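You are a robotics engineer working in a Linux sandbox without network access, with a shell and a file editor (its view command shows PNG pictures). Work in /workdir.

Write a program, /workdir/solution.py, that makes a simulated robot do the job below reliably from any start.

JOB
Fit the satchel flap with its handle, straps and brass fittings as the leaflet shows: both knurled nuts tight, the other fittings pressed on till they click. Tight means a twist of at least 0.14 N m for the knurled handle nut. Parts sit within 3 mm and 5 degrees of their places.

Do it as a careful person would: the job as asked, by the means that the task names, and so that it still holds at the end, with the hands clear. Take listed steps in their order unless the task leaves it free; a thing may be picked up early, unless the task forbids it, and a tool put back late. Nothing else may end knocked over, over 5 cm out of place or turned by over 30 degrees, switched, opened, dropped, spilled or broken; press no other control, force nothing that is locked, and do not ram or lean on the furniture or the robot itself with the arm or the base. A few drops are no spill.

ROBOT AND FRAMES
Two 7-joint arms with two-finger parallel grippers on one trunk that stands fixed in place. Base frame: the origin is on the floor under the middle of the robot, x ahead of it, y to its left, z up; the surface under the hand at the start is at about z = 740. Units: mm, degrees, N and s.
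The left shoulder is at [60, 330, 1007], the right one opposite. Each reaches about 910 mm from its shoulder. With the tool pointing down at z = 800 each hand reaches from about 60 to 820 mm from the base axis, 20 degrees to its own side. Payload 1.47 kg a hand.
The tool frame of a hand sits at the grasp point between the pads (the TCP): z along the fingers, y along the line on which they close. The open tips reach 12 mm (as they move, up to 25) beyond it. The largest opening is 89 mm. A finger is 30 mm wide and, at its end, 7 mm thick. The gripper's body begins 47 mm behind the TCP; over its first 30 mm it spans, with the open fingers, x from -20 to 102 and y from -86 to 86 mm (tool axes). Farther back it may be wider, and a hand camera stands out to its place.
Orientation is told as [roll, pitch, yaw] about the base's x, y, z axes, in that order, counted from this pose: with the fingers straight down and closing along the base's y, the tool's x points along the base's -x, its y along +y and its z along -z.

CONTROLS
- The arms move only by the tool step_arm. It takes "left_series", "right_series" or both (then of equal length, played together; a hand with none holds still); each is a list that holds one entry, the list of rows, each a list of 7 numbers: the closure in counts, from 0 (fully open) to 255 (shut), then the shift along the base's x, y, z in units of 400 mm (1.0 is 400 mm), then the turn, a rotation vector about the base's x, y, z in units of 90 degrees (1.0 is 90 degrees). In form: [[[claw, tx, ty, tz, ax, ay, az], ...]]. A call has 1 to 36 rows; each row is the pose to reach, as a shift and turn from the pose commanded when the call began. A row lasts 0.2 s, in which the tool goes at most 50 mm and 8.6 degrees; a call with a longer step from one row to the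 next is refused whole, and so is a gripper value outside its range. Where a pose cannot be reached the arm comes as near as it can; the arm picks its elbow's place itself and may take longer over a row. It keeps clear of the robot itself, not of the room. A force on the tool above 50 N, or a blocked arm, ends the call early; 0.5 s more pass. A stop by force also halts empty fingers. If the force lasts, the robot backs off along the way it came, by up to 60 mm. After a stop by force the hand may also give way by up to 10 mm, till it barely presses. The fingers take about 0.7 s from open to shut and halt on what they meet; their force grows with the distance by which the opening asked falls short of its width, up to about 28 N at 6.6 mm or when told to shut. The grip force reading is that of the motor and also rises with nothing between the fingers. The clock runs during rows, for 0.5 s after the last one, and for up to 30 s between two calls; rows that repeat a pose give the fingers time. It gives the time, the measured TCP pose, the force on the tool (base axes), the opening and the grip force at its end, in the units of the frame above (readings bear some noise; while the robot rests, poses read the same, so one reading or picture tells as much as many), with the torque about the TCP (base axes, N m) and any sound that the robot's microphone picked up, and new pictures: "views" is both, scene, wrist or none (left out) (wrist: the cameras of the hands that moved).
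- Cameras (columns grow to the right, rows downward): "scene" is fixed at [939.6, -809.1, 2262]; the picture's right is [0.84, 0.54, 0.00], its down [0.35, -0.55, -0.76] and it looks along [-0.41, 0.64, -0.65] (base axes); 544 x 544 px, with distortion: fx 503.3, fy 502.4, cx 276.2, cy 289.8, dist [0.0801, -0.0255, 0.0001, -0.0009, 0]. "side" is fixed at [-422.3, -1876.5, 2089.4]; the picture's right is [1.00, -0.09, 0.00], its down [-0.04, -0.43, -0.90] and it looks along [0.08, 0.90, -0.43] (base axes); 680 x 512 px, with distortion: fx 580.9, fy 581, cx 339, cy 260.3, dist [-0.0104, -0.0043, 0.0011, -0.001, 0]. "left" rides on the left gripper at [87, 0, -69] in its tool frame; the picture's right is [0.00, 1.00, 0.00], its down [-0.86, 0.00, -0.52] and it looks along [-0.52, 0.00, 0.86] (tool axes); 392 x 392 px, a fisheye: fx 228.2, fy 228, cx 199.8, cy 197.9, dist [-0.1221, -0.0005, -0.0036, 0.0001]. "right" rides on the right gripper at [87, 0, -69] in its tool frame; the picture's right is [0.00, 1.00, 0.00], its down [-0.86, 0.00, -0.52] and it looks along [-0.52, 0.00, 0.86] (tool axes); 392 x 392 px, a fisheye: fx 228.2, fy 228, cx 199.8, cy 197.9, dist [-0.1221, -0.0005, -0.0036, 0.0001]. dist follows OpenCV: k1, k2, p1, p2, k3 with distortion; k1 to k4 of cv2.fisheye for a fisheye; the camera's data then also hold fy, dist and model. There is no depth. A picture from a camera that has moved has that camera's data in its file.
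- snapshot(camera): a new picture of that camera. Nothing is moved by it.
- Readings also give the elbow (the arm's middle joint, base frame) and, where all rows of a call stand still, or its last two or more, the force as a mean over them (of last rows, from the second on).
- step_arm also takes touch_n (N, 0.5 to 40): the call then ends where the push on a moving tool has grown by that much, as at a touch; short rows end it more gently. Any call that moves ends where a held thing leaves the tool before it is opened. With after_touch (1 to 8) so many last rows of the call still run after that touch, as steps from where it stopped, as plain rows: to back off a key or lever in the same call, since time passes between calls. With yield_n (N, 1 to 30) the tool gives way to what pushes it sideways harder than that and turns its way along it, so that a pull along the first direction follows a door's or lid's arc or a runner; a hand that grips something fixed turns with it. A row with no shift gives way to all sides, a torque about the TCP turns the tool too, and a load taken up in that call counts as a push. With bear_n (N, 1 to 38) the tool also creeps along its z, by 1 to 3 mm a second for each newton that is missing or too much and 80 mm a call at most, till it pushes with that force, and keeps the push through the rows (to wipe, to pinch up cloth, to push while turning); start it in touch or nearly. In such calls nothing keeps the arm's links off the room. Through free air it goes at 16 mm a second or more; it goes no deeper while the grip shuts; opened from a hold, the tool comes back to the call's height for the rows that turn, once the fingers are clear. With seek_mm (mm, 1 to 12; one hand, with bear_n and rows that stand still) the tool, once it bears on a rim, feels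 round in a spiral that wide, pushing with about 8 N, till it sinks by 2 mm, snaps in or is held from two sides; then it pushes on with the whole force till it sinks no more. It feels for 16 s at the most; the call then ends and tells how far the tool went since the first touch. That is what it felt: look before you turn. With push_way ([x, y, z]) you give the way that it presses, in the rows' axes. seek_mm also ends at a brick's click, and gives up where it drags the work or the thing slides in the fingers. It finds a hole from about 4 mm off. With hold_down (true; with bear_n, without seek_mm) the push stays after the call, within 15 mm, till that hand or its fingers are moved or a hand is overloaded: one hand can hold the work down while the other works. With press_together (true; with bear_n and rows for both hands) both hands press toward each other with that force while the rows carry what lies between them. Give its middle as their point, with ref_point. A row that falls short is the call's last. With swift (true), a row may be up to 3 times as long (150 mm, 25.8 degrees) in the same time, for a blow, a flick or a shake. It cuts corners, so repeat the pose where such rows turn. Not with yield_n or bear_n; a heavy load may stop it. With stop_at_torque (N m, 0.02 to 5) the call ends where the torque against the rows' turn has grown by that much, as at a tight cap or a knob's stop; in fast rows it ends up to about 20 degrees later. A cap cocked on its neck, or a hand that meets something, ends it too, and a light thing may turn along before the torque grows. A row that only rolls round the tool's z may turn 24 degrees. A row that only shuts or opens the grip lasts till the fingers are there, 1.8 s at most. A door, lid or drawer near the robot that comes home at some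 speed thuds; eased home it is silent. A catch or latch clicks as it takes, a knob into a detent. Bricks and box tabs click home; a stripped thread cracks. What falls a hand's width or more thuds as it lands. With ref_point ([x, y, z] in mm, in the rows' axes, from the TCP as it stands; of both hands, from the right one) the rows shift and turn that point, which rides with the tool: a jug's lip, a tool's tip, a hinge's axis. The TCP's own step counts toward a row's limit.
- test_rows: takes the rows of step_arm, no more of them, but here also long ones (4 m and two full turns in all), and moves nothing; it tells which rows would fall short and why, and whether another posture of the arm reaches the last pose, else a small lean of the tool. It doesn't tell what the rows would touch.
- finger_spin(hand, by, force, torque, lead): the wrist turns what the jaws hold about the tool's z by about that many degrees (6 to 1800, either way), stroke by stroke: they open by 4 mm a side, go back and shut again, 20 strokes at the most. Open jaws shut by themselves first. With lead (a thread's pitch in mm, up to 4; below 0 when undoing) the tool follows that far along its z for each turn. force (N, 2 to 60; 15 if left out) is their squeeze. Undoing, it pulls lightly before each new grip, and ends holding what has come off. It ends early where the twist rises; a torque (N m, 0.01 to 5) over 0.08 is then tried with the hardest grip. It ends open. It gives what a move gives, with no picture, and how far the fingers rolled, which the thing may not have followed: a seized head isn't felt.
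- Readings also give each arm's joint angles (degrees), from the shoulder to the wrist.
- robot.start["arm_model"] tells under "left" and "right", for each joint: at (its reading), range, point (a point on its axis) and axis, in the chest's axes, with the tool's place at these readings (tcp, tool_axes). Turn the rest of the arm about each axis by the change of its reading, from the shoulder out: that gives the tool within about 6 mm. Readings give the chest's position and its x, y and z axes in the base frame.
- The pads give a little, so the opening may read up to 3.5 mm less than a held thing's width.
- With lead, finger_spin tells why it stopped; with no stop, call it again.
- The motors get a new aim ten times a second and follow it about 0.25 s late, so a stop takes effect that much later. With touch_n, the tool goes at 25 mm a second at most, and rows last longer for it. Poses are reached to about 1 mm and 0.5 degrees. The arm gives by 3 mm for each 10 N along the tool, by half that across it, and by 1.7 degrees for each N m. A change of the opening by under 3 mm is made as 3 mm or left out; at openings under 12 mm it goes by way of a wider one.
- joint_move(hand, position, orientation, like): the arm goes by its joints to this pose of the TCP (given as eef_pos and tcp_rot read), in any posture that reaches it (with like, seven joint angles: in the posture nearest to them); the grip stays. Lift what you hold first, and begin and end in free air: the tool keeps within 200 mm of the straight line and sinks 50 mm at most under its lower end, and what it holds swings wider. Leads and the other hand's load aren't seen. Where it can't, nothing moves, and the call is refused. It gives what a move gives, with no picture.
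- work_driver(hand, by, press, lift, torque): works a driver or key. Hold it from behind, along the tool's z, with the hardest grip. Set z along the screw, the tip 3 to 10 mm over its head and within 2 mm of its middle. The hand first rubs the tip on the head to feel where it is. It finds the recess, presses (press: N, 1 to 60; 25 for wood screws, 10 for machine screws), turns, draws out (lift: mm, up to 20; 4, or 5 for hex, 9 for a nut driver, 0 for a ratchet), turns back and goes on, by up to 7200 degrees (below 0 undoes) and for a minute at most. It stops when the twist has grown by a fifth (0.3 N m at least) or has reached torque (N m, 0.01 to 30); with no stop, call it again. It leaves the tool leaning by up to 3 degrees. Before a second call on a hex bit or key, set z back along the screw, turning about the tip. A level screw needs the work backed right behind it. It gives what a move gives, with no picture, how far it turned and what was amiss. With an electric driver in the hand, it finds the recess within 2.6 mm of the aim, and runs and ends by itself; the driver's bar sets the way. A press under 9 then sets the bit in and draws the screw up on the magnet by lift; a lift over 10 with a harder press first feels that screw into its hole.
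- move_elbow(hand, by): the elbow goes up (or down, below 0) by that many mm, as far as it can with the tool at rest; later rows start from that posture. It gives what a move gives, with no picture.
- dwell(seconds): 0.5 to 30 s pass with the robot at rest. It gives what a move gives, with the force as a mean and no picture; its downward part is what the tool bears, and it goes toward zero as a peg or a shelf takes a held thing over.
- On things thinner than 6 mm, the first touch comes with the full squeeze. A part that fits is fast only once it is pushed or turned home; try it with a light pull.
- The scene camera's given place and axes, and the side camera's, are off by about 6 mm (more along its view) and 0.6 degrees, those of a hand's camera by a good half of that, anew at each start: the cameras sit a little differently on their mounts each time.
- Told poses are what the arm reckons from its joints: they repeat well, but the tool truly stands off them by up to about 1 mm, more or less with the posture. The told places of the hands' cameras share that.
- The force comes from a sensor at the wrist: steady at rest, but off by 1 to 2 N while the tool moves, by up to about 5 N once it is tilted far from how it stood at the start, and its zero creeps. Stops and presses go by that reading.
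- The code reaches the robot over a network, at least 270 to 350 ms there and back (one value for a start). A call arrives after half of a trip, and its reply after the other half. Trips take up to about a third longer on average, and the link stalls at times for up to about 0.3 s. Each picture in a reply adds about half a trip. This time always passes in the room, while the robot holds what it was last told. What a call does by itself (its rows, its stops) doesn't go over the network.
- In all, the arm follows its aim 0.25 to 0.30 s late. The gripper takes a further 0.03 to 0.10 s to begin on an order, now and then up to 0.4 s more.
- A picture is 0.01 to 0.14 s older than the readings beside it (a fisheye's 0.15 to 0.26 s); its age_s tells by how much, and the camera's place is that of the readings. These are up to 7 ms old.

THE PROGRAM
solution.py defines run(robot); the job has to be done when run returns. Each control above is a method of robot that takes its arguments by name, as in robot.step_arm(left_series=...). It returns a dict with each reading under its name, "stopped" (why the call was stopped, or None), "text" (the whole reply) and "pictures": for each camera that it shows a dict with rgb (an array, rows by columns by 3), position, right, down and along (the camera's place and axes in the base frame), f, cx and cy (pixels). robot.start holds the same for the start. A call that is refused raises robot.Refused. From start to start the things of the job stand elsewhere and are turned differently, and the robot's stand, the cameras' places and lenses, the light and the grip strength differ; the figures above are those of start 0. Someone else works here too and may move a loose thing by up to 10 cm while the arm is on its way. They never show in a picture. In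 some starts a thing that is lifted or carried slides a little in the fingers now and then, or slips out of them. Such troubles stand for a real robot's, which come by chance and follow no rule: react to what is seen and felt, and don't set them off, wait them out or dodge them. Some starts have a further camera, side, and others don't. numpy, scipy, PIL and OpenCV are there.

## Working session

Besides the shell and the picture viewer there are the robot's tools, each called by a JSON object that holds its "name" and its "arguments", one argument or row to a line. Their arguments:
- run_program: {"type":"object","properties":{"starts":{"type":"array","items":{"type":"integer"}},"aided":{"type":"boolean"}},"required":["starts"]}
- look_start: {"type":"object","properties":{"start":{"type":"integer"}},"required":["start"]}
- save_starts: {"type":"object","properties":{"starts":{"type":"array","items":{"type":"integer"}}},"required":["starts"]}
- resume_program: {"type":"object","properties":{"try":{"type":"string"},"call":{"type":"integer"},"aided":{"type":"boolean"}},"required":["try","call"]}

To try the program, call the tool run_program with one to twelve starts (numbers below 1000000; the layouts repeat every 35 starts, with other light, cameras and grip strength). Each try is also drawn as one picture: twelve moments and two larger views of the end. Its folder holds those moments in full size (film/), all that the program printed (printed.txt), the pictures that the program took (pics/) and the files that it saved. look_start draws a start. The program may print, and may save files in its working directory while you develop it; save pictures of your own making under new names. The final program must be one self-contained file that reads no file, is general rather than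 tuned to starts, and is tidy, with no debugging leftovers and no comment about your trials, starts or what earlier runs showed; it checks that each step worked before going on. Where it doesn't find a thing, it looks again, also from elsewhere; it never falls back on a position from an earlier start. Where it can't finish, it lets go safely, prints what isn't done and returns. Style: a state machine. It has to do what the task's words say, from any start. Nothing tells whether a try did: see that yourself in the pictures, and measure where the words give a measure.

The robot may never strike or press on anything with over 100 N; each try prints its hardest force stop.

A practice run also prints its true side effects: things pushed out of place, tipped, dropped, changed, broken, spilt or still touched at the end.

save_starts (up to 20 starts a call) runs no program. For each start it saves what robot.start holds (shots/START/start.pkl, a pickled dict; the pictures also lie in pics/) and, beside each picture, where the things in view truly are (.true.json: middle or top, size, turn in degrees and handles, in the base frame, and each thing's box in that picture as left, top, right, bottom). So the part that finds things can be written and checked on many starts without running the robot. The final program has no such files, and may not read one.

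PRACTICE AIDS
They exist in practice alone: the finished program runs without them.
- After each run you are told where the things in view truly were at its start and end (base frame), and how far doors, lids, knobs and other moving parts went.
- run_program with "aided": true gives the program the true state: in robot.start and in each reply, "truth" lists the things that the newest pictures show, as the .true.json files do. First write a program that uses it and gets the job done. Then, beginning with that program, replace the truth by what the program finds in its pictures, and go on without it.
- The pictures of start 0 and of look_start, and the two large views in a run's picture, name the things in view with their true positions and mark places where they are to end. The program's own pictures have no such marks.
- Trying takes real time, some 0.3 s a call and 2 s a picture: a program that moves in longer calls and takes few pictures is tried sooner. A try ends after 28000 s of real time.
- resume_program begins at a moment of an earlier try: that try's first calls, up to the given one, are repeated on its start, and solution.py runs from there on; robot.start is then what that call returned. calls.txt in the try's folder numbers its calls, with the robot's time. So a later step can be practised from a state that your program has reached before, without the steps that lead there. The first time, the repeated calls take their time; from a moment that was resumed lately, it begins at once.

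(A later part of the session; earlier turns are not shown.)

View /tmp/a.png

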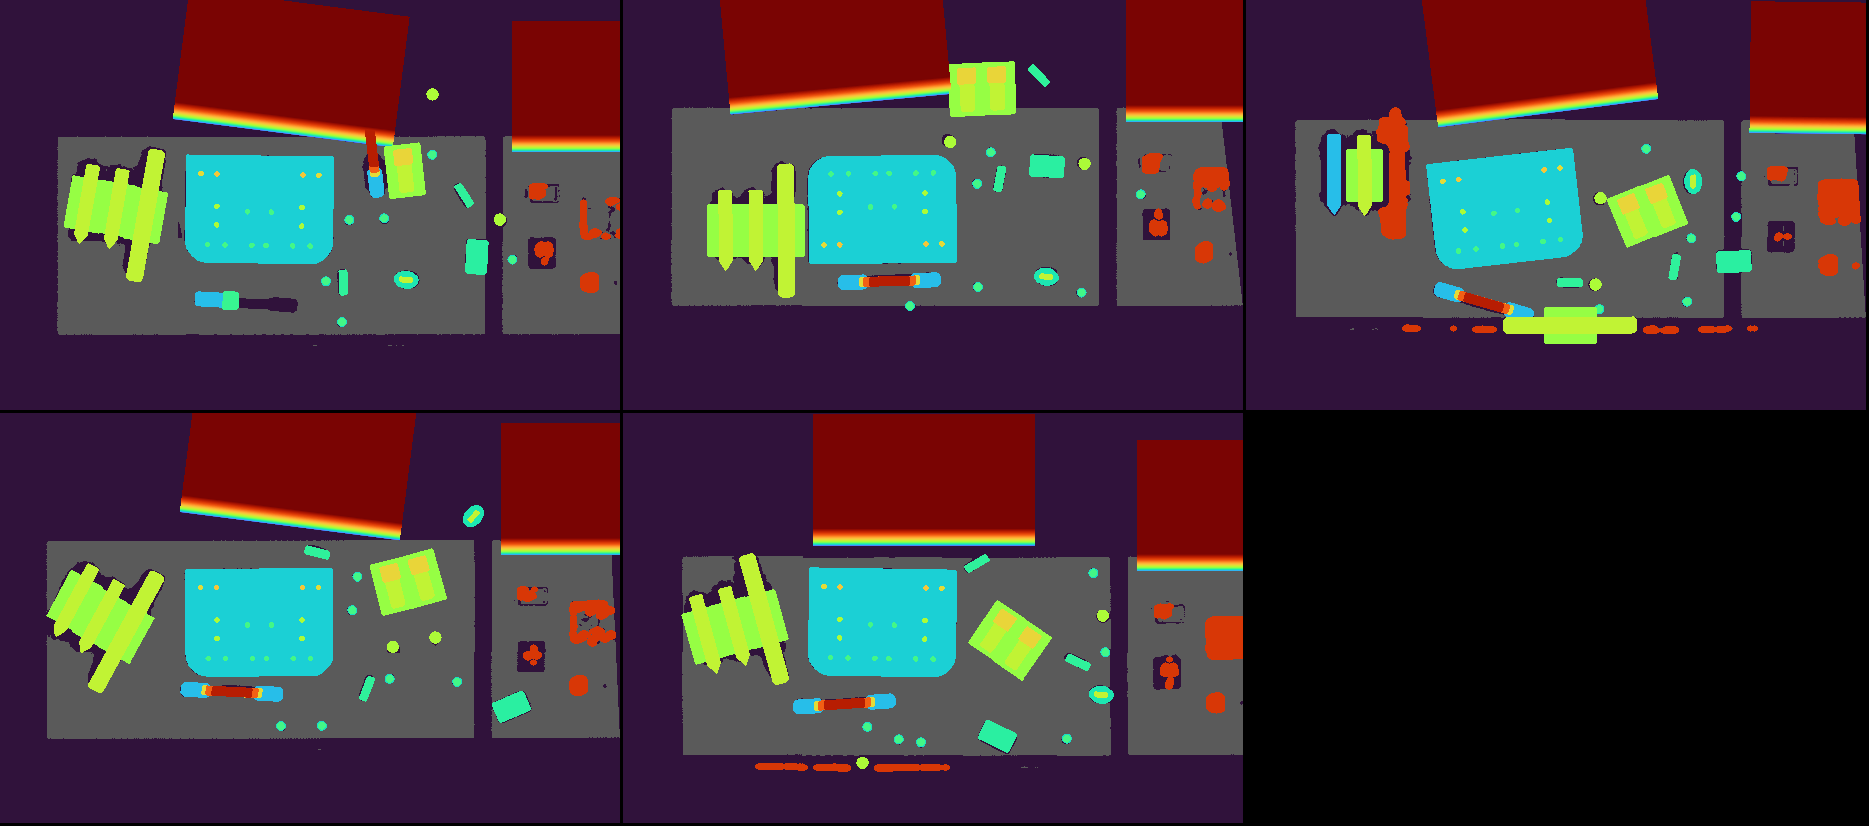

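```bash
cd /workdir; ls dev; wc -l dev/p*.py dev/z_dev.py; cat dev/mk.sh; cat dev/p0_head.py dev/p1_shapes.py
```

```text
base.py
cal5.pkl
calib0.py
cam.py
col.py
dv.py
e1.py
e10.py
e11.py
e12.py
e2.py
e3.py
e4.py
e5.py
e6.py
e7.py
e8.py
e9.py
kin.py
lay.py
mk.sh
mont.py
old
p0_head.py
p1_shapes.py
p2_view.py
p3_find.py
p5_arm.py
p6_bench.py
p7_plan.py
p8_job.py
pr.sh
prep.py
s1.py
s2.py
t1.py
v1.py
v2.py
v3.py
xlib.py
z_dev.py
   98 dev/p0_head.py
  150 dev/p1_shapes.py
  125 dev/p2_view.py
  155 dev/p3_find.py
  148 dev/p5_arm.py
  134 dev/p6_bench.py
  135 dev/p7_plan.py
  347 dev/p8_job.py
   18 dev/prep.py
   50 dev/z_dev.py
 1360 total
#!/bin/bash
cd /workdir; cat dev/p[0-9]_*.py dev/z_dev.py > solution.py; python3 -m py_compile solution.py && rm -rf __pycache__
"""Fits the satchel flap with its handle, straps and brass fittings, in the leaflet's order.

Lengths are in mm and angles in degrees. A pose is (x, y, z, yaw) of a part's underside middle.
A stance is (x, y, z, facing, pitch) of a tool: its camera stands out toward facing, and pitch
leans the fingers that way, about the line on which they close.
"""
import enum
import functools
import itertools
from collections import namedtuple

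import cv2
import numpy as np
from scipy.ndimage import maximum_filter1d
from scipy.optimize import least_squares
from scipy.spatial.transform import Rotation

UP = np.array([0.0, 0.0, 1.0])
TABLE = 740.0
CAMERA_IN_TOOL = np.array([87.0, 0.0, -69.0])


class Trouble(Exception):
    """A step did not go as it was meant to."""


def unit(v):
    v = np.asarray(v, float)
    return v / (np.linalg.norm(v, axis=-1, keepdims=True) + 1e-12)


def wrap(angle, period=360.0):
    return (angle + period / 2) % period - period / 2


def heading(yaw):
    yaw = np.radians(yaw)
    return np.stack([np.cos(yaw), np.sin(yaw), 0 * yaw], -1)


def bearing(v):
    return np.degrees(np.arctan2(v[..., 1], v[..., 0]))


def apart(a, b):
    """Distance in the table's plane."""
    return np.linalg.norm(np.asarray(a, float)[..., :2] - np.asarray(b, float)[..., :2], axis=-1)


def turn(rotvec):
    return Rotation.from_rotvec(rotvec, degrees=True).as_matrix()


def rotvec_of(matrix):
    return Rotation.from_matrix(matrix).as_rotvec(degrees=True)


def carry(poses, points):
    """Points of a part's own frame in the base frame, for one pose or an array of poses."""
    poses, points = np.asarray(poses, float), np.asarray(points, float)
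    poses = poses.reshape(poses.shape[:-1] + (1,) * (points.ndim - 1) + (4,))
    c, s = np.cos(np.radians(poses[..., 3])), np.sin(np.radians(poses[..., 3]))
    x, y, z = points[..., 0], points[..., 1], points[..., 2]
    return np.stack([poses[..., 0] + c * x - s * y, poses[..., 1] + s * x + c * y, poses[..., 2] + z], -1)


def local(pose, points):
    """Points of the base frame in a part's own frame."""
    pose = np.asarray(pose, float)
    offset, way = np.asarray(points, float) - pose[..., :3], heading(pose[..., 3])
    return np.stack([(offset * way).sum(-1), (offset * np.cross(UP, way)).sum(-1), offset[..., 2]], -1)


def compose(pose, inner):
    return np.append(carry(pose, inner[:3]), pose[3] + inner[3])


def relative(pose, outer):
    return np.append(local(pose[:4], outer[:3]), outer[3] - pose[3])


def tool_axes(stances):
    """The tool's x, y and z axes, as columns."""
    stances = np.asarray(stances, float)
    ahead, pitch = heading(stances[..., 3]), np.radians(stances[..., 4:5])
    x, z = ahead * np.cos(pitch) + UP * np.sin(pitch), ahead * np.sin(pitch) - UP * np.cos(pitch)
    return np.stack([x, np.cross(z, x), z], -1)


def stance_for(point, in_tool, facing, pitch=0.0):
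    """The stances that bring a point of the tool to points of the room."""
    stances = np.stack(np.broadcast_arrays(*np.moveaxis(point, -1, 0)[:3], facing, pitch), -1).astype(float)
    stances[..., :3] -= tool_axes(stances) @ in_tool
    return stances


def raised(stance, by):
    return stance + by * (np.arange(np.shape(stance)[-1]) == 2)


# ---------------------------------------------------------------- the things of the job

def oval(a, b, x=0.0, y=0.0):
    t = np.linspace(0, 2 * np.pi, 48, endpoint=False)
    return np.stack([x + a * np.cos(t), y + b * np.sin(t)], 1)


def slab(x0, x1, half, radii=0.5):
    """Outline of a rectangle with rounded corners, anticlockwise from its +x, +y corner."""
    corners = zip((x1, x0, x0, x1), (half, half, -half, -half), np.broadcast_to(radii, 4))
    points = []
    for k, (x, y, r) in enumerate(corners):
        t = np.radians(np.linspace(0, 90, 13) + 90 * k)
        centre = np.array([x - r * (1 if k in (0, 3) else -1), y - r * np.sign(y)])
        points.append(centre + r * np.stack([np.cos(t), np.sin(t)], 1))
    return np.vstack(points)


def along_outline(outline, spacing):
    """Evenly spread points of a closed outline, with their tangents."""
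    ring = np.vstack([outline, outline[:1]])
    length = np.r_[0, np.cumsum(np.linalg.norm(np.diff(ring, axis=0), axis=1))]
    at = np.linspace(0, length[-1], max(12, int(length[-1] / spacing)), endpoint=False)

    def point(s):
        s = s % length[-1]
        return np.stack([np.interp(s, length, ring[:, 0]), np.interp(s, length, ring[:, 1]), 0 * s], 1)
    return point(at), unit(point(at + 0.3) - point(at - 0.3))


def probes_across(outline, low, high, spacing, gap):
    """Pairs of points on either side of a prism's outline: on its top, beside its top, beside its foot."""
    points, tangents = along_outline(outline, spacing)
    out = np.cross(tangents, UP) * gap
    return np.stack([points - out + high * UP, points + out + high * UP, points + out + low * UP], 1)


class Shape:
    """A kind of thing. Its prisms (outline, low, high) and marks (outline, height) give the edges
    that are looked for, its bulk (outline, high) what else stands in the way, its probes where its
    colour ends, and sure the score from which a match counts. It looks the same again after a turn
    by period; 0 stands for round. The fingertips take it at the pose grip, where it is width wide."""

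    def __init__(self, name, colour, prisms, marks=(), bulk=(), probes=(), dome=None, period=360, grain=2.0,
                 hollow=0.0, sure=0.3, grip=(0, 0, 0, 0), width=0.0):
        self.name, self.colour, self.dome, self.sure = name, colour, dome, sure
        self.period, self.grain, self.hollow = period, grain, hollow
        self.grip, self.width = np.array(grip, float), width
        self.sides = np.arange(0, 360, 180 if period else 15.0)
        self.bulk = [(outline, high) for outline, _, high in prisms] + list(bulk)
        self.height = max(high for _, high in self.bulk)
        self.corners = np.vstack([outline for outline, _ in self.bulk])
        self.radius = np.linalg.norm(self.corners, axis=1).max()
        spacing = np.clip(self.radius / 25, 1, 3)
        self.rims = [(*along_outline(outline, spacing), low, high) for outline, low, high in prisms]
        self.marks = [(*along_outline(outline, 0.8), z) for outline, z in marks]
        self.probes = np.vstack(probes or [probes_across(*prism, 4 * spacing, 1.5 * grain - 0.5) for prism in prisms])

    def edges(self, eye):
        """Points and tangents of the edges seen from eye, all in the thing's own frame."""
        points, tangents = [], []
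        for p, t, low, high in self.rims:
            facing = (np.cross(t, UP) * unit(eye - p)).sum(1)
            shown = facing > -0.1 if self.dome else np.ones(len(p), bool)
            points += [p[shown] + high * UP, p[facing > 0.15] + low * UP]
            tangents += [t[shown], t[facing > 0.15]]
        for p, t, z in self.marks:
            points.append(p + z * UP)
            tangents.append(t)
        if self.dome:
            radius, base, rise = self.dome
            size = np.array([radius, radius, rise])
            sight = unit((eye - base * UP) / size)
            side = unit(np.cross(sight, UP + 1e-3))
            t = np.linspace(0.15, np.pi - 0.15, 16)[:, None]
            back = np.cross(side, sight)
            points.append(base * UP + size * (side * np.cos(t) + back * np.sin(t)))
            tangents.append(unit(size * (back * np.cos(t) - side * np.sin(t))))
        return np.vstack(points), np.vstack(tangents)

    def covers(self, pose, points, margin=0.0):
        """Whether the points lie within the box around the thing, seen from above."""
        inner = local(pose, np.asarray(points)[..., :3])[..., :2]
        return ((inner > self.corners.min(0) - margin) & (inner < self.corners.max(0) + margin)).all(-1)


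def holes(places, z):
    return [(oval(2.9, 2.9, x), z) for x in places]


def pegs(places, high):
    return [(oval(2.5, 2.5, side * x, y), high) for x, y in places for side in (-1, 1)]


def on_leaflet(across, up):
    """Points of a leaflet's leaning face, from the middle of its foot; its x leads away from the reader."""
    across, up = np.broadcast_arrays(across, up)
    return np.stack([up * np.cos(np.radians(LEAFLET_SLOPE)), across, up * np.sin(np.radians(LEAFLET_SLOPE))], -1)


def leaflet_probes():
    across, up, half = np.linspace(-195, 195, 14), np.linspace(40, 220, 8), LEAFLET_SIZE[0] / 2
    pairs = [(on_leaflet(across, 6.0), on_leaflet(across, 0.0) - (7, 0, 0))]
    pairs += [(on_leaflet(side * (half - 5), up), on_leaflet(side * (half + 7), up)) for side in (-1, 1)]
    return [np.stack([inner, outer, outer], 1) for inner, outer in pairs]


LEAFLET_SIZE, LEAFLET_SLOPE = (420, 304), 60
LEAFLET = Shape('leaflet', 'white', [], bulk=[(slab(0, 240, 210), 265)], probes=leaflet_probes(), grain=6, hollow=20)
RACK = Shape('rack', 'wood', [(slab(-50, 50, 34), 0, 14)])
FLAP = Shape('satchel flap', 'red', [(slab(-145, 145, 105, (1, 1, 41, 41)), 0, 5)],
             bulk=pegs([(86, 70)], 25) + pegs([(118, 70)], 22) + pegs([(85, 5), (85, -32)], 16)
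             + pegs([(67.5, -72), (102.5, -72), (14, -72), (24, -5)], 9.5),
             grain=8, sure=0.2, grip=(0, -5, 5.8, 90), width=52)
STITCHES, STITCH_HEIGHT = along_outline(slab(-140, 140, 100, (0.5, 0.5, 36, 36)), 4), 5.8
BAR = Shape('handle bar', 'dark', [(slab(-131, 131, 14, 6), 0, 4)], holes((-118, -86, 86, 118), 4),
            period=180, grain=3, sure=0.21, grip=(0, 0, 0.5, 0), width=28)
STRAP = Shape('pointed strap', 'tan', [(np.array([[78, 11], [-61, 11], [-78, 0], [-61, -11], [78, -11.0]]), 0, 4)],
              holes((27, 64), 4), grain=3, sure=0.28, grip=(12, 0, 0.5, 0), width=22)
TAB = Shape('ring tab', 'tan', [(slab(-41, 22, 12, (0.5, 4, 4, 0.5)), 0, 4)], holes((-29, 3), 4),
            bulk=[(slab(14, 41, 16), 9)], grain=3, sure=0.28, grip=(-13, 0, 0.5, 0), width=24)
HANDLE = Shape('rolled handle', 'tan', [(slab(45, 100, 12, 8), 0, 4), (slab(-100, -45, 12, 8), 0, 4)],
               holes((-86, 86), 4), bulk=[(slab(-58, 58, 7), 22), (slab(-50, 50, 7), 38), (slab(-38, 38, 7), 51)],
               period=180, grain=3, hollow=45, sure=0.28, grip=(0, 0, 34, 0), width=14)
NUT = Shape('knurled handle nut', 'brass', [(oval(9.3, 9.3), 0, 16)], holes((0,), 16),
            period=0, hollow=6, sure=0.36, grip=(0, 0, 4, 0), width=18.6)
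CAP = Shape('rivet cap', 'brass', [(oval(7, 7), 0, 6)], bulk=[(oval(5, 5), 9.5)], dome=(7, 6, 3.5),
            period=0, sure=0.3, grip=(0, 0, 1.5, 0), width=14)
KEEPER = Shape('strap keeper', 'brass', [(slab(-23, 23, 6, 1.5), 0, 8.5)],
               period=180, sure=0.31, grip=(0, 0, 4.6, 0), width=12)
FRAME = Shape('name card frame', 'card', [(slab(-32, 32, 19, 3), 0, 8)], [(slab(-26, 26, 13), 8)],
              probes=[probes_across(slab(-26, 26, 13), 8, 8, 5, 3)], period=180, sure=0.35, grip=(0, 0, 2, 0), width=38)
LOCK = Shape('oval turn lock', 'brass', [(oval(22, 15), 0, 7)], bulk=[(slab(-11, 11, 3), 18)],
             period=180, sure=0.34, grip=(0, 0, 2, 0), width=30)

LARGEST_FIRST = (BAR, HANDLE, STRAP, TAB, FRAME, LOCK, KEEPER, NUT, CAP)
LEATHER, RACKED = (BAR, TAB, HANDLE, STRAP), (BAR, TAB, STRAP)

# The leaflet's steps: a part, its pose on the flap, and the height of the posts that take it.
Place = namedtuple('Place', 'shape pose posts')
PLACES = ([Place(BAR, (0, 70, 5, 0), 22), Place(TAB, (115, 70, 9, 0), 22), Place(TAB, (-115, 70, 9, 180), 22),
           Place(HANDLE, (0, 70, 13, 0), 25)]
          + [Place(NUT, (x, 70, 17, 0), 25) for x in (86, -86)]
          + [Place(STRAP, (x, -59, 5, 90), 16) for x in (85, -85)]
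          + [Place(CAP, (x, 70, 13, 0), 22) for x in (118, -118)]
          + [Place(CAP, (x, y, 9, 0), 16) for x in (85, -85) for y in (5, -32)]
          + [Place(KEEPER, (x, -72, 5, 0), 9.5) for x in (85, -85)]
          + [Place(FRAME, (0, -5, 5, 0), 9.5), Place(LOCK, (0, -72, 5, 0), 9.5)])
```

```bash
cd /workdir; cat dev/p2_view.py dev/p3_find.py
```

```text
# ---------------------------------------------------------------- pictures

def tip_reach(opening):
    """How far the fingertips stand beyond the TCP."""
    return np.interp(opening, (0, 14, 26, 38, 50, 70, 89), (24.6, 25.0, 24.6, 23.8, 22.2, 18.0, 11.5))


def box_points(box, spacing):
    counts = [int(np.ceil(abs(b - a) / spacing)) + 1 for a, b in box]
    return np.array(list(itertools.product(*(np.linspace(a, b, n) for (a, b), n in zip(box, counts)))))


def finger_boxes(opening):
    """Boxes, in the tool's axes, around the fingertips, the fingers and their links."""
    tip, half = tip_reach(opening), opening / 2
    return [((-x, x), (side * max(half - inner, 0), side * (half + outer)), z) for side in (-1, 1)
            for x, inner, outer, z in ((15, 0, 7.5, (tip - 14, tip)), (15, 0, 15, (tip - 42, tip - 14)),
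                                       (19, 2, 38, (-47, tip - 42)))]


def white_balance(rgb):
    """Gains that make the gripper's white body, at the foot of a hand camera's picture, grey."""
    rows, columns = rgb.shape[:2]
    white = np.median(rgb[int(0.91 * rows):int(0.97 * rows), int(0.38 * columns):int(0.64 * columns)], (0, 1))
    return white.mean() / white


def ramp(value, zero, one):
    return np.clip((value - zero) / (one - zero), 0, 1)


def sample(image, uv, mode=cv2.INTER_LINEAR):
    flat = uv.reshape(-1, 2).astype(np.float32)
    count = len(flat)
    flat = np.pad(flat, ((0, 1024 - count % 1024), (0, 0))).reshape(-1, 1024, 2)
    values = cv2.remap(image, flat, None, mode)
    return values.reshape((-1,) + image.shape[2:])[:count].reshape(uv.shape[:-1] + image.shape[2:])


class View:
    """One picture of a hand camera."""
    ZOOM = 3

    def __init__(self, picture, arm):
        u, _, v = np.linalg.svd(np.array([picture['right'], picture['down'], picture['along']], float))
        self.told_axes, self.told_eye = u @ v, np.array(picture['position'], float)
        self.focus = np.array([picture['f'], picture['fy']], np.float32)
        self.middle = np.array([picture['cx'], picture['cy']], np.float32)
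        self.dist = [float(k) for k in picture['dist']]
        self.stance = arm.stance
        self.remount(arm.mount)
        self.rgb = (picture['rgb'] * arm.balance).astype(np.float32)
        self.clear = np.zeros(self.rgb.shape[:2], np.uint8)
        cv2.circle(self.clear, tuple(int(c) for c in self.middle), int(0.87 * self.focus[0]), 1, -1)
        self.clear[int(0.82 * len(self.clear)):] = 0
        for box in finger_boxes(arm.opening):
            self.hide(arm.read('eef_pos') + box_points(box, 10) @ arm.axes.T)
        self.clear = cv2.erode(self.clear, np.ones((3, 3), np.uint8))
        self.colours, self.slopes = colour_maps(self.rgb, self.clear), {}

    def remount(self, mount):
        """Applies the camera's offset from its told place: a shift and a turn in its own axes."""
        self.eye = self.told_eye + mount[:3] @ self.told_axes
        self.axes = turn(mount[3:]).T @ self.told_axes

    def project(self, points):
        c = (points - self.eye) @ self.axes.T
        r = np.hypot(c[..., 0], c[..., 1]) + 1e-9
        t = np.minimum(np.arctan2(r, c[..., 2]), 1.4)
        t2, k = t * t, self.dist
        scale = t * (1 + t2 * (k[0] + t2 * (k[1] + t2 * (k[2] + t2 * k[3])))) / r
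        return c[..., :2] * scale[..., None] * self.focus + self.middle

    def hide(self, points):
        """Leaves out what lies behind the convex body through these points."""
        cv2.fillConvexPoly(self.clear, cv2.convexHull(self.project(points).round().astype(np.int32)), 0)

    def at(self, image, points):
        return sample(image, self.project(points))

    def sees(self, points):
        return sample(self.clear, self.project(points), cv2.INTER_NEAREST) > 0

    def merit(self, points):
        """How well the picture shows level things at these points."""
        sight = self.eye - points
        return self.sees(points) * np.maximum(unit(sight)[..., 2], 0) ** 3 / np.linalg.norm(sight, axis=-1)

    def across(self, points, tangents):
        """Pixels of points on a line, and the line's normals in the picture."""
        uv = self.project(points)
        return uv, unit(self.project(points + 0.1 * tangents) - uv)[..., ::-1] * (1, -1)

    def edge_strength(self, uv, normals, blur):
        """How strongly the colour changes across the given directions."""
        if blur not in self.slopes:
            tone = cv2.GaussianBlur(np.log(self.rgb + 25), (0, 0), blur)
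            grey = tone.mean(2, keepdims=True)
            tone = cv2.resize(grey + 1.6 * (tone - grey), None, fx=self.ZOOM, fy=self.ZOOM,
                              interpolation=cv2.INTER_LANCZOS4)
            gain = self.ZOOM * np.hypot(blur, 0.9) / 8
            self.slopes[blur] = [cv2.Sobel(tone, -1, 1 - k, k, scale=gain) for k in (0, 1)]
        at = (uv + 0.5) * self.ZOOM - 0.5
        slope = sum(sample(self.slopes[blur][k], at) * normals[..., k:k + 1] for k in (0, 1))
        return np.linalg.norm(slope, axis=-1)


def colour_maps(rgb, clear):
    """For each colour, how likely each pixel has it, and a tint that drops by about one where it ends."""
    tone = np.log(cv2.GaussianBlur(rgb, (0, 0), 0.7) + 6)
    warm, gold = tone[..., 0] - tone[..., 1], tone[..., 1] - tone[..., 2]
    light = tone.mean(2) - np.log(np.median(rgb[clear > 0].mean(1)) + 6)
    grey = ramp(np.hypot(warm, gold), 0.4, 0.25)
    tan = cv2.GaussianBlur(np.minimum(warm - 0.6 * gold, 0.3 * gold), (0, 0), 0.8)
    maps = {'brass': (ramp(gold - warm, 0.3, 0.5) * ramp(gold, 0.4, 0.55), (gold - 0.7 * warm) / 0.3),
            'tan': (ramp(tan, 0.02, 0.06) * ramp(warm, 0.18, 0.28), tan / 0.05),
            'wood': (ramp(warm, 0.06, 0.12) * ramp(gold, 0.2, 0.3) * ramp(gold - warm, 0.45, 0.35), light),
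            'red': (ramp(warm - gold, 0.15, 0.3) * ramp(warm, 0.25, 0.4), (warm - gold) / 0.3),
            'dark': (grey * ramp(light, 0.1, -0.15), -light / 0.3),
            'white': (grey * ramp(light, -0.5, -0.2), tone[..., 2] / 0.4),
            'card': (grey * ramp(light, 0.0, 0.25), -gold / 0.3),
            'mat': (ramp(np.hypot(warm + 0.09, gold + 0.05), 0.22, 0.14), light)}
    return {name: np.dstack(pair).astype(np.float32) for name, pair in maps.items()}


# ---------------------------------------------------------------- finding things

def grid(low, high, spacing, z):
    """Points of a level patch; rows go with x, columns with y."""
    x, y = np.meshgrid(*(np.arange(a, b, spacing) for a, b in zip(low[:2], high[:2])), indexing='ij')
    return np.stack([x, y, np.full(x.shape, z)], -1)


def disc(radius):
    return cv2.getStructuringElement(cv2.MORPH_ELLIPSE, (2 * int(radius) + 1,) * 2)


def top_view(views, colour, points):
    """A colour's map at the points, each from the picture that shows it best; zero where none does."""
    best, found = np.zeros(points.shape[:-1]), np.zeros(points.shape[:-1] + (2,), np.float32)
    for view in views:
        merit = view.merit(points)
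        found = np.where((merit > best)[..., None], view.at(view.colours[colour], points), found)
        best = np.maximum(best, merit)
    return found


def colour_scores(views, shape, poses, stride=1):
    """For each pose, the share of the shape's outline at which its colour ends."""
    merits = np.array([view.merit(poses[:, :3]) for view in views]) + 1e-9
    if shape is LEAFLET:
        merits = np.array([local(poses, view.eye)[:, 0] < 40 for view in views]) * merits ** 0.2
    total, weight, shown = np.zeros((3, len(poses)))
    for view, merit in zip(views, merits):
        for some in np.array_split(np.flatnonzero(merit >= 0.6 * merits.max(0)), 1 + len(poses) // 4000):
            inner, beside, foot = np.moveaxis(carry(poses[some], shape.probes[::stride]), 2, 0)
            near = ((beside - inner) * (view.eye - inner)).sum(-1, keepdims=True) > 0
            inner, outer = view.project(inner), view.project(np.where(near, foot, beside))
            seen = sample(view.clear, inner, cv2.INTER_NEAREST) & sample(view.clear, outer, cv2.INTER_NEAREST)
            inner, outer = (sample(view.colours[shape.colour], uv) for uv in (inner, outer))
            fits = seen * inner[..., 0] * np.clip(inner[..., 1] - outer[..., 1], 0, 1)
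            total[some] += merit[some] * fits.sum(1)
            weight[some] += merit[some] * seen.sum(1)
            shown[some] = np.maximum(shown[some], seen.mean(1))
    return total / (weight + 1e-12) * ramp(shown, 0.1, 0.5)


def spot(views, shape, low, high, z, most, allowed=None, yaws=None):
    """Rough poses within a patch at which the shape's colour and outline show, the best first."""
    points = grid(low, high, shape.grain, z)
    likely, tint = cv2.split(top_view(views, shape.colour, points + shape.probes[0, 0, 2] * UP))
    breadth = np.ptp(shape.corners, axis=0).min()
    stands_out = cv2.morphologyEx(tint, cv2.MORPH_TOPHAT, disc((breadth / 2 + 8) / shape.grain)) > 0.4
    seeds = points[cv2.dilate(np.uint8((likely > 0.5) & stands_out), disc(shape.hollow / shape.grain)) > 0]
    if allowed:
        seeds = seeds[allowed(seeds)]
    if yaws is None:
        yaws = np.arange(0, 180 if shape.period else 1, min(np.degrees(1.5 * shape.grain / shape.radius), 10))
    poses = np.hstack([np.repeat(seeds, len(yaws), 0), np.tile(yaws, len(seeds))[:, None]])
    if not len(poses):
        return []
    if len(poses) > 6000:
        poses = poses[np.argsort(-colour_scores(views, shape, poses, 1 + len(shape.probes) // 12))[:6000]]
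    scores, found = colour_scores(views, shape, poses), []
    poses, scores = poses[scores > 0.3], scores[scores > 0.3]
    while len(poses) and len(found) < most:
        pose = poses[scores.argmax()]
        alike = shape.covers(pose, poses, shape.grain) | (apart(pose, poses) < 0.3 * shape.radius)
        top = alike & (scores > 0.95 * scores.max()) & (np.abs(poses[:, 3] - pose[3]) < 12)
        found.append(poses[top].mean(0))
        poses, scores = poses[~alike], scores[~alike]
    return found


def edge_scores(views, shape, poses, blur, centre):
    """For each pose near the centre one, the mean evidence for the shape's edges."""
    total, count = np.zeros(len(poses)), 0
    for view in views:
        points, tangents = shape.edges(local(centre, view.eye))
        shown = view.sees(carry(centre, points))
        points, tangents = points[shown], carry((0, 0, 0, centre[3]), tangents[shown])
        _, normals = view.across(carry(centre, points), tangents)
        strength = view.edge_strength(view.project(carry(poses, points)), normals, blur)
        total, count = total + (strength / (strength + 0.25)).sum(1), count + len(points)
    return total / max(count, 10)


def fit_edges(views, shape, pose, reach):
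    """The pose within reach (x, y, z, yaw, in its own axes) at which the edges fit best, and their score."""
    pose, score = np.array(pose, float), 0.0
    reach = np.array(reach, float) * (1, 1, 1, shape.period > 0)
    step = np.array([1.0, 1.0, 1.0, np.degrees(1.0 / shape.radius)])
    for blur, shrink in ((1.2, 1.0), (0.6, 0.4), (0.6, 0.16), (0.6, 0.06)):
        counts = np.ceil(reach / (step * shrink) - 1e-6).astype(int)
        moves = np.array(list(itertools.product(*(range(-n, n + 1) for n in counts)))) * step * shrink
        poses = np.column_stack([carry(pose, moves[:, :3]), pose[3] + moves[:, 3]])
        scores = edge_scores(views, shape, poses, blur, pose)
        pose, score = poses[scores.argmax()], scores.max()
        reach = np.minimum(reach, 1.2 * step * shrink)
    return pose, score


def best_views(views, point):
    merits = np.array([view.merit(point[:3]) for view in views])
    return [views[k] for k in np.argsort(-merits)[:2] if merits[k] >= 0.7 * merits.max()]


def judge(views, shape, pose):
    """A rough pose made exact, with a score for how well colour and edges agree with it."""
    views, options = best_views(views, pose), []
    for flip in (0, 180) if shape.period == 360 else (0,):
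        middle = (shape.rims[0][0].max(0) + shape.rims[0][0].min(0)) * (flip > 0)
        start = compose(pose, np.append(middle, flip))
        fitted, edges = fit_edges(views, shape, start, (5, 3, 0, np.degrees(3 / shape.radius)))
        options.append((edges * colour_scores(views, shape, fitted[None])[0] ** 0.5, fitted))
    return max(options, key=lambda option: option[0])


def stitches_in(view, flap, reach):
    """Which points of the flap's stitch line show within reach of where they are expected, and their pixels."""
    points, tangents = carry(flap, STITCHES[0] + STITCH_HEIGHT * UP), carry((0, 0, 0, flap[3]), STITCHES[1])
    normals, offsets = np.cross(tangents, UP), np.arange(-reach - 2, reach + 2.01, 0.2)
    patch = (points[:, None, None] + offsets[:, None, None] * normals[:, None, None]
             + np.linspace(-2, 2, 7)[:, None] * tangents[:, None, None])
    profile = view.at(np.log(view.rgb[..., 1] + 10), patch).mean(-1)
    ridge = profile[:, 10:-10] - np.maximum(profile[:, :-20], profile[:, 20:])
    bulge = profile[:, 10:-10] - (profile[:, :-20] + profile[:, 20:]) / 2
    offsets, peak = offsets[10:-10], ridge.argmax(1)[:, None]
    weights = np.clip(bulge - 0.4 * np.take_along_axis(bulge, peak, 1), 0, None) + 1e-9
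    weights *= np.abs(offsets - offsets[peak]) < 1.1
    found = points + normals * (weights @ offsets / weights.sum(1))[:, None]
    shown = view.sees(points) & (unit(view.eye - points)[:, 2] > 0.45)
    return shown & (ridge.max(1) > 0.12) & (np.abs(offsets[peak[:, 0]]) < reach - 0.3), view.project(found)


def fit_stitches(views, flap, doubt, mount=None, reaches=(6, 3, 2)):
    """The flap's pose from its stitch line, starting from one that is off by about doubt (x, y, z, yaw).
    Given a mount, the camera's mount is fitted too. Also tells how many points of the line agree."""
    start = np.r_[flap, () if mount is None else mount]
    spread = np.r_[doubt, () if mount is None else (4, 4, 4, 0.4, 0.4, 0.4)]

    def misses(guess):
        found = []
        for view, (shown, pixels) in zip(views, sightings):
            if mount is not None:
                view.remount(guess[4:])
            uv, normals = view.across(carry(guess[:4], STITCHES[0][shown] + STITCH_HEIGHT * UP),
                                      carry((0, 0, 0, guess[3]), STITCHES[1][shown]))
            found.append(((pixels[shown] - uv) * normals).sum(1))
        return np.concatenate(found)

    guess = start
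    for reach in reaches:
        sightings = [stitches_in(view, guess[:4], reach) for view in views]
        guess = least_squares(lambda g: np.r_[misses(g), 0.5 * (g - start) / spread], guess,
                              loss='soft_l1', f_scale=0.3, x_scale=spread, max_nfev=25).x
        agreeing = int((np.abs(misses(guess)) < 0.6).sum())
    return guess[:4], guess[4:], agreeing
```

```bash
cd /workdir; cat dev/p5_arm.py dev/p6_bench.py
```

```text
# ---------------------------------------------------------------- the arms

class Arm:
    """One arm with its gripper and camera. It keeps track of the pose last commanded."""
    SPAN = 643.0        # greatest distance from the shoulder to the wrist
    SWING = 164.0       # greatest angle between the camera's side and the way out from the shoulder

    def __init__(self, robot, hand):
        self.robot, self.hand, self.reply = robot, hand, robot.start
        self.side = -1 if hand == 'left' else 1
        self.shoulder = np.array(robot.start['chest position']) + (60, -330 * self.side, 0)
        self.closure, self.mount = 0.0, np.zeros(6)
        self.balance = white_balance(robot.start['pictures'][hand]['rgb'])
        self.take_stock()

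    def read(self, name):
        return np.array(self.reply[f'{self.hand}_{name}'], float)

    @property
    def axes(self):
        return Rotation.from_euler('xyz', self.read('tcp_rot'), degrees=True).as_matrix() * (-1, 1, -1)

    @property
    def stance(self):
        x = self.axes[:, 0]
        return self.unwound(np.r_[self.read('eef_pos'), bearing(x), np.degrees(np.arcsin(x[2]))])

    @property
    def opening(self):
        return float(self.read('gripper_width'))

    def take_stock(self):
        self.aim, self.aim_axes, self.samples = self.read('eef_pos'), self.axes, 1

    def outward(self, point):
        return bearing(np.asarray(point, float)[..., :3] - self.shoulder)

    def unwound(self, stance):
        """The same stance, its facing counted so that the wrist need not pass its limit."""
        stance = np.array(stance, float)
        stance[..., 3] = self.outward(stance) + wrap(stance[..., 3] - self.outward(stance))
        return stance

    def slack(self, stances):
        """By how much the arm could reach farther; below zero where it cannot take the stance."""
        stances = np.asarray(stances, float)
        z = tool_axes(stances)[..., 2]
        link = stances[..., :3] - 247 * z - self.shoulder
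        axial = (link * z).sum(-1)
        radial = np.sqrt(np.maximum((link * link).sum(-1) - axial ** 2, 0))
        return self.SPAN - np.hypot(radial - 76, axial)

    def winding(self, stances):
        return np.abs(wrap(stances[..., 3] - self.outward(stances)))

    def within_reach(self, stances, spare=1.0):
        """The stances, drawn toward the shoulder as far as it takes to reach them."""
        stances = np.array(stances, float)
        for _ in range(4):
            stances[..., :3] -= heading(self.outward(stances)) * np.maximum(spare - self.slack(stances), 0)[..., None]
        return stances

    def spread(self, stances, step, swing=8.0):
        """The way through the stances, cut into steps no longer than given."""
        stances, way = self.unwound(stances), []
        for a, b in zip(stances, stances[1:]):
            count = max(np.linalg.norm((b - a)[:3]) / step, np.hypot(*(b - a)[3:]) / swing, 1)
            way.append(np.linspace(a, b, int(np.ceil(count)) + 1)[1:])
        return np.vstack(way)

    def send(self, rows, **options):
        """Plays rows of shifts and turns from the commanded pose; tells why they were stopped, if so."""
        series = [[self.closure] + [float(v) for v in np.r_[row[:3] / 400, row[3:] / 90]] for row in rows]
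        self.reply = self.robot.step_arm(**{self.hand + '_series': [series]}, **options)
        self.aim, self.aim_axes = self.aim + rows[-1][:3], turn(rows[-1][3:]) @ self.aim_axes
        miss = self.read('eef_pos') - self.aim
        if self.reply['stopped'] or 'bear_n' in options or np.linalg.norm(miss) > 4:
            self.take_stock()
        elif np.linalg.norm(self.read('ft_force')) < 2.5 and np.abs(rows[-1]).max() > 1.5:
            self.samples += 1
            self.aim = self.aim + miss / self.samples
            self.aim_axes = turn(rotvec_of(self.axes @ self.aim_axes.T) / self.samples) @ self.aim_axes
        return self.reply['stopped']

    def follow(self, stances, step=40.0, swing=8.0, rest=0, **options):
        """Goes through the stances; tells why it was stopped on the way, if so."""
        way = self.spread(np.vstack([self.stance, stances]), step, swing)
        way = np.vstack([way] + [way[-1:]] * rest)
        parts = np.array_split(way, int(np.ceil(len(way) / min(170 // swing, 36))))
        for part in parts:
            rows = np.hstack([part[:, :3] - self.aim, rotvec_of(tool_axes(part) @ self.aim_axes.T)])
            asked = {name: value for name, value in options.items() if name != 'views' or part is parts[-1]}
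            if self.send(rows, **asked):
                break
        return self.reply['stopped']

    def go(self, stances, **options):
        """Goes through the stances, and makes sure that it got there."""
        goal = np.atleast_2d(stances)[-1]
        stopped = self.follow(stances, **options)
        miss = self.stance - self.unwound(goal)
        if stopped or np.linalg.norm(miss[:3]) > 4 or np.abs(miss[3:]).max() > 2.5:
            raise Trouble(stopped or f'the {self.hand} arm fell short of its aim')

    def roll(self, angle, per_row, **options):
        """Turns about the fingers, anticlockwise seen from above; tells why it was stopped, if so."""
        angles = np.linspace(0, angle, int(np.ceil(abs(angle) / per_row)) + 1)[1:, None]
        return self.send(np.hstack([np.zeros((len(angles), 3)), -angles * self.aim_axes[:, 2]]), **options)

    def ask_opening(self, width):
        self.closure = float(np.clip(255 * (1 - width / 89), 0, 255))

    def grip(self, width):
        self.ask_opening(width)
        self.send(np.zeros((1, 6)))

    def bear(self, force, rows=6, **options):
        """Pushes along the fingers; tells whether something clicked."""
        self.send(np.zeros((rows, 6)), bear_n=force, **options)
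        return self.heard('snap', 'click')

    def heard(self, *sounds):
        return any(line.startswith('heard') and sound in line
                   for line in self.reply['text'].splitlines() for sound in sounds)

    @property
    def leaning(self):
        """Whether the elbow has wandered from its posture, which leans it away from the robot's flank."""
        swivel = self.read('joint angles')[2] * -self.side + 0.17 * (self.stance[3] - self.outward(self.stance))
        return not -38 < swivel < 4

    def straighten(self, stance):
        """Goes by the joints to an upright stance in free air, with the elbow above the hand."""
        way = float(self.outward(stance))
        self.reply = self.robot.joint_move(
            hand=self.hand, position=[float(v) for v in stance[:3]], orientation=[0, 0, float(wrap(stance[3] + 180))],
            like=[self.side * (way - 12), 4, self.side * 12, 102, 0, 74, -self.side * float(wrap(stance[3] - way))])
        self.take_stock()
        if self.reply['stopped']:
            raise Trouble(self.reply['stopped'])

    def view(self):
        """The picture of the last reply, or a new one."""
        if self.hand not in self.reply.get('pictures', {}):
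            self.reply = {**self.reply, **self.robot.snapshot(camera=self.hand)}
        return View(self.reply['pictures'][self.hand], self)


# ---------------------------------------------------------------- the bench

class Thing:
    """A loose part, with the pose in which it was last seen or left."""

    def __init__(self, shape, pose, score=1.0):
        self.shape, self.pose, self.score = shape, np.array(pose, float), score


@functools.cache
def tool_points(opening):
    """Points all over the hand, its camera and the wrist, in the tool's axes."""
    knuckles = 42 + opening / 2
    bulky = [((-20, 20), (-knuckles, knuckles), (-77, -47)), ((-30, 30), (-62, 62), (-150, -60)),
             ((30, 104), (-18, 18), (-90, -50)), ((-50, -30), (-25, 25), (-105, -62))]
    points = [box_points(box, 4 if box[2][0] > -20 else 9) for box in finger_boxes(opening)]
    points += [box_points(box, 14) for box in bulky] + [box_points(((-45, 45), (-45, 45), (-290, -150)), 30)]
    return np.vstack(points)


def underside(shape):
    return box_points((*zip(shape.corners.min(0), shape.corners.max(0)), (0, 0)), 4)


class Bench:
    """What stands on the bench, and where."""
    CELL = 2.0
    CLUTTER = 45.0      # height allowed for what is seen but not known
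    FLOOR = 20.0        # height allowed everywhere for low things that may have been moved

    def __init__(self, flap):
        self.flap, self.leaflets, self.racks, self.loose, self.fitted = flap, [], [], [], []
        self.low, self.high = flap[:2] - (400, 720), flap[:2] + (420, 520)
        self.points = grid(self.low, self.high, self.CELL, TABLE)
        self.slopes = self.clutter = self.inside = self.mat = np.zeros(self.points.shape[:2], np.float32)

    def at(self, chart, points):
        cells = np.rint((points[..., :2] - self.low) / self.CELL).astype(int)
        return chart[np.clip(cells[..., 0], 0, chart.shape[0] - 1), np.clip(cells[..., 1], 0, chart.shape[1] - 1)]

    def pose_of(self, place):
        return compose(np.r_[self.flap[:2], TABLE, self.flap[3]], np.array(place.pose, float))

    def standing(self, without=None):
        """Shapes and poses of all the known things but the leaflets."""
        return ([(FLAP, np.r_[self.flap[:2], TABLE, self.flap[3]])] + [(RACK, pose) for pose in self.racks]
                + [(place.shape, self.pose_of(place)) for place in self.fitted]
                + [(thing.shape, thing.pose) for thing in self.loose if thing is not without])

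    def heights(self, margin, without=None):
        """A chart of heights above the table, everything widened by margin."""
        chart = self.clutter * self.CLUTTER
        tops = [(pose[2] + high - TABLE, carry(pose, np.pad(outline, ((0, 0), (0, 1)))))
                for shape, pose in self.standing(without) for outline, high in shape.bulk]
        for high, outline in sorted(tops, key=lambda top: top[0]):
            cells = np.rint((outline[:, 1::-1] - self.low[::-1]) / self.CELL * 8).astype(np.int32)
            cv2.fillConvexPoly(chart, cells, float(high), shift=3)
        return cv2.dilate(chart, disc(margin / self.CELL))

    def headroom(self, chart, stances, in_tool=None, held=None):
        """For each stance, how far points of the tool, or of what it holds, stay above a chart."""
        if held is None:
            points = stances[:, None, :3] + in_tool @ np.swapaxes(tool_axes(stances), 1, 2)
        else:
            points = carry(stances[:, :4], held)
        return (points[..., 2] - TABLE - self.at(chart, points)).min(1)

    def shade(self, view):
        """Leaves the leaflets, and what they hide, out of a picture."""
        across, up = np.linspace(-214, 214, 11), np.linspace(-2, LEAFLET_SIZE[1] + 4, 9)
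        for leaflet in self.leaflets:
            face = carry(leaflet, on_leaflet(across[:, None], up))
            for i, j in np.ndindex(len(across) - 1, len(up) - 1):
                view.hide(face[i:i + 2, j:j + 2].reshape(-1, 3))
        return view

    def find_leaflets(self, views):
        poses = spot(views, LEAFLET, self.flap[:2] + (0, -1000), self.flap[:2] + (340, 250), TABLE, 4,
                     yaws=np.arange(-24, 25, 2.0))
        self.leaflets = [pose for pose in poses if colour_scores(views, LEAFLET, pose[None])[0] > 0.8]
        self.slopes = np.full(self.slopes.shape, -100.0, np.float32)
        for leaflet in self.leaflets:
            depth, across, _ = np.moveaxis(local(leaflet, self.points), -1, 0)
            face = np.minimum((depth + 12) * np.tan(np.radians(LEAFLET_SLOPE)), LEAFLET.height + 10)
            self.slopes = np.maximum(self.slopes, np.where(LEAFLET.covers(leaflet, self.points, 12), face, -100))

    def find_top(self, views):
        """Charts the bench's wooden top and the bare mats on it; tells where neither shows."""
        wood = top_view(views, 'wood', self.points)[..., 0] > 0.5
        grey, light = cv2.split(top_view(views, 'mat', self.points))
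        _, labels, stats, _ = cv2.connectedComponentsWithStats(np.uint8(wood))
        largest = np.uint8(labels == 1 + stats[1:, cv2.CC_STAT_AREA].argmax())
        top = cv2.fillConvexPoly(np.zeros_like(largest), cv2.convexHull(cv2.findNonZero(largest)), 1)
        self.inside = self.CELL * (cv2.distanceTransform(top, cv2.DIST_L2, 3)
                                   - cv2.distanceTransform(1 - top, cv2.DIST_L2, 3))
        self.mat = (grey > 0.5) & (top > 0)
        self.mat &= np.abs(light - np.median(light[self.mat])) < 0.4
        return ~self.mat & ~wood & (top > 0) & np.any([view.sees(self.points) for view in views], 0)

    def levels(self, shape, point):
        """The heights at which a part may lie there."""
        racked = [TABLE + RACK.height] * any(RACK.covers(rack, point, 10) for rack in self.racks)
        return [TABLE + 5 * FLAP.covers(self.flap, point)] + racked

    def search(self, views, shape, low, high, z, most):
        """Things of this shape that show within a patch of the bench, the likeliest first."""
        def on_bench(points):
            return self.at(self.inside, points) > 0.15 * shape.radius - 9
        found = [judge(views, shape, pose) for pose in spot(views, shape, low, high, z, most, on_bench)]
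        things = [Thing(shape, pose, score) for score, pose in found if score > shape.sure]
        return sorted(things, key=lambda thing: -thing.score)

    def clashes(self, thing, others):
        return any(shape.covers(pose, thing.pose, 3) for shape, pose in others)

    def find_parts(self, views, places):
        """Lists the parts for these places afresh, and charts what else lies about."""
        strange, self.loose = self.find_top(views), []
        for shape in LARGEST_FIRST:
            wanted = sum(place.shape is shape for place in places)
            levels = (TABLE + RACK.height, TABLE)[shape not in RACKED:]
            found = [thing for z in levels if wanted
                     for thing in self.search(views, shape, self.low + 60, self.high - 60, z, 3 + 5 * wanted)]
            for thing in sorted(found, key=lambda thing: -thing.score):
                if wanted and not self.clashes(thing, self.standing()[1 + len(self.racks):]):
                    self.loose.append(thing)
                    wanted -= 1
        self.racks = self.racks or [np.r_[thing.pose[:2], TABLE, thing.pose[3]] for thing in self.loose
                                    if thing.pose[2] > TABLE + 10]
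        self.clutter = np.zeros_like(self.clutter)
        strange &= (self.heights(16) == 0) & (self.slopes < 0)
        self.clutter = np.float32(cv2.morphologyEx(np.uint8(strange), cv2.MORPH_OPEN, disc(2)))
```

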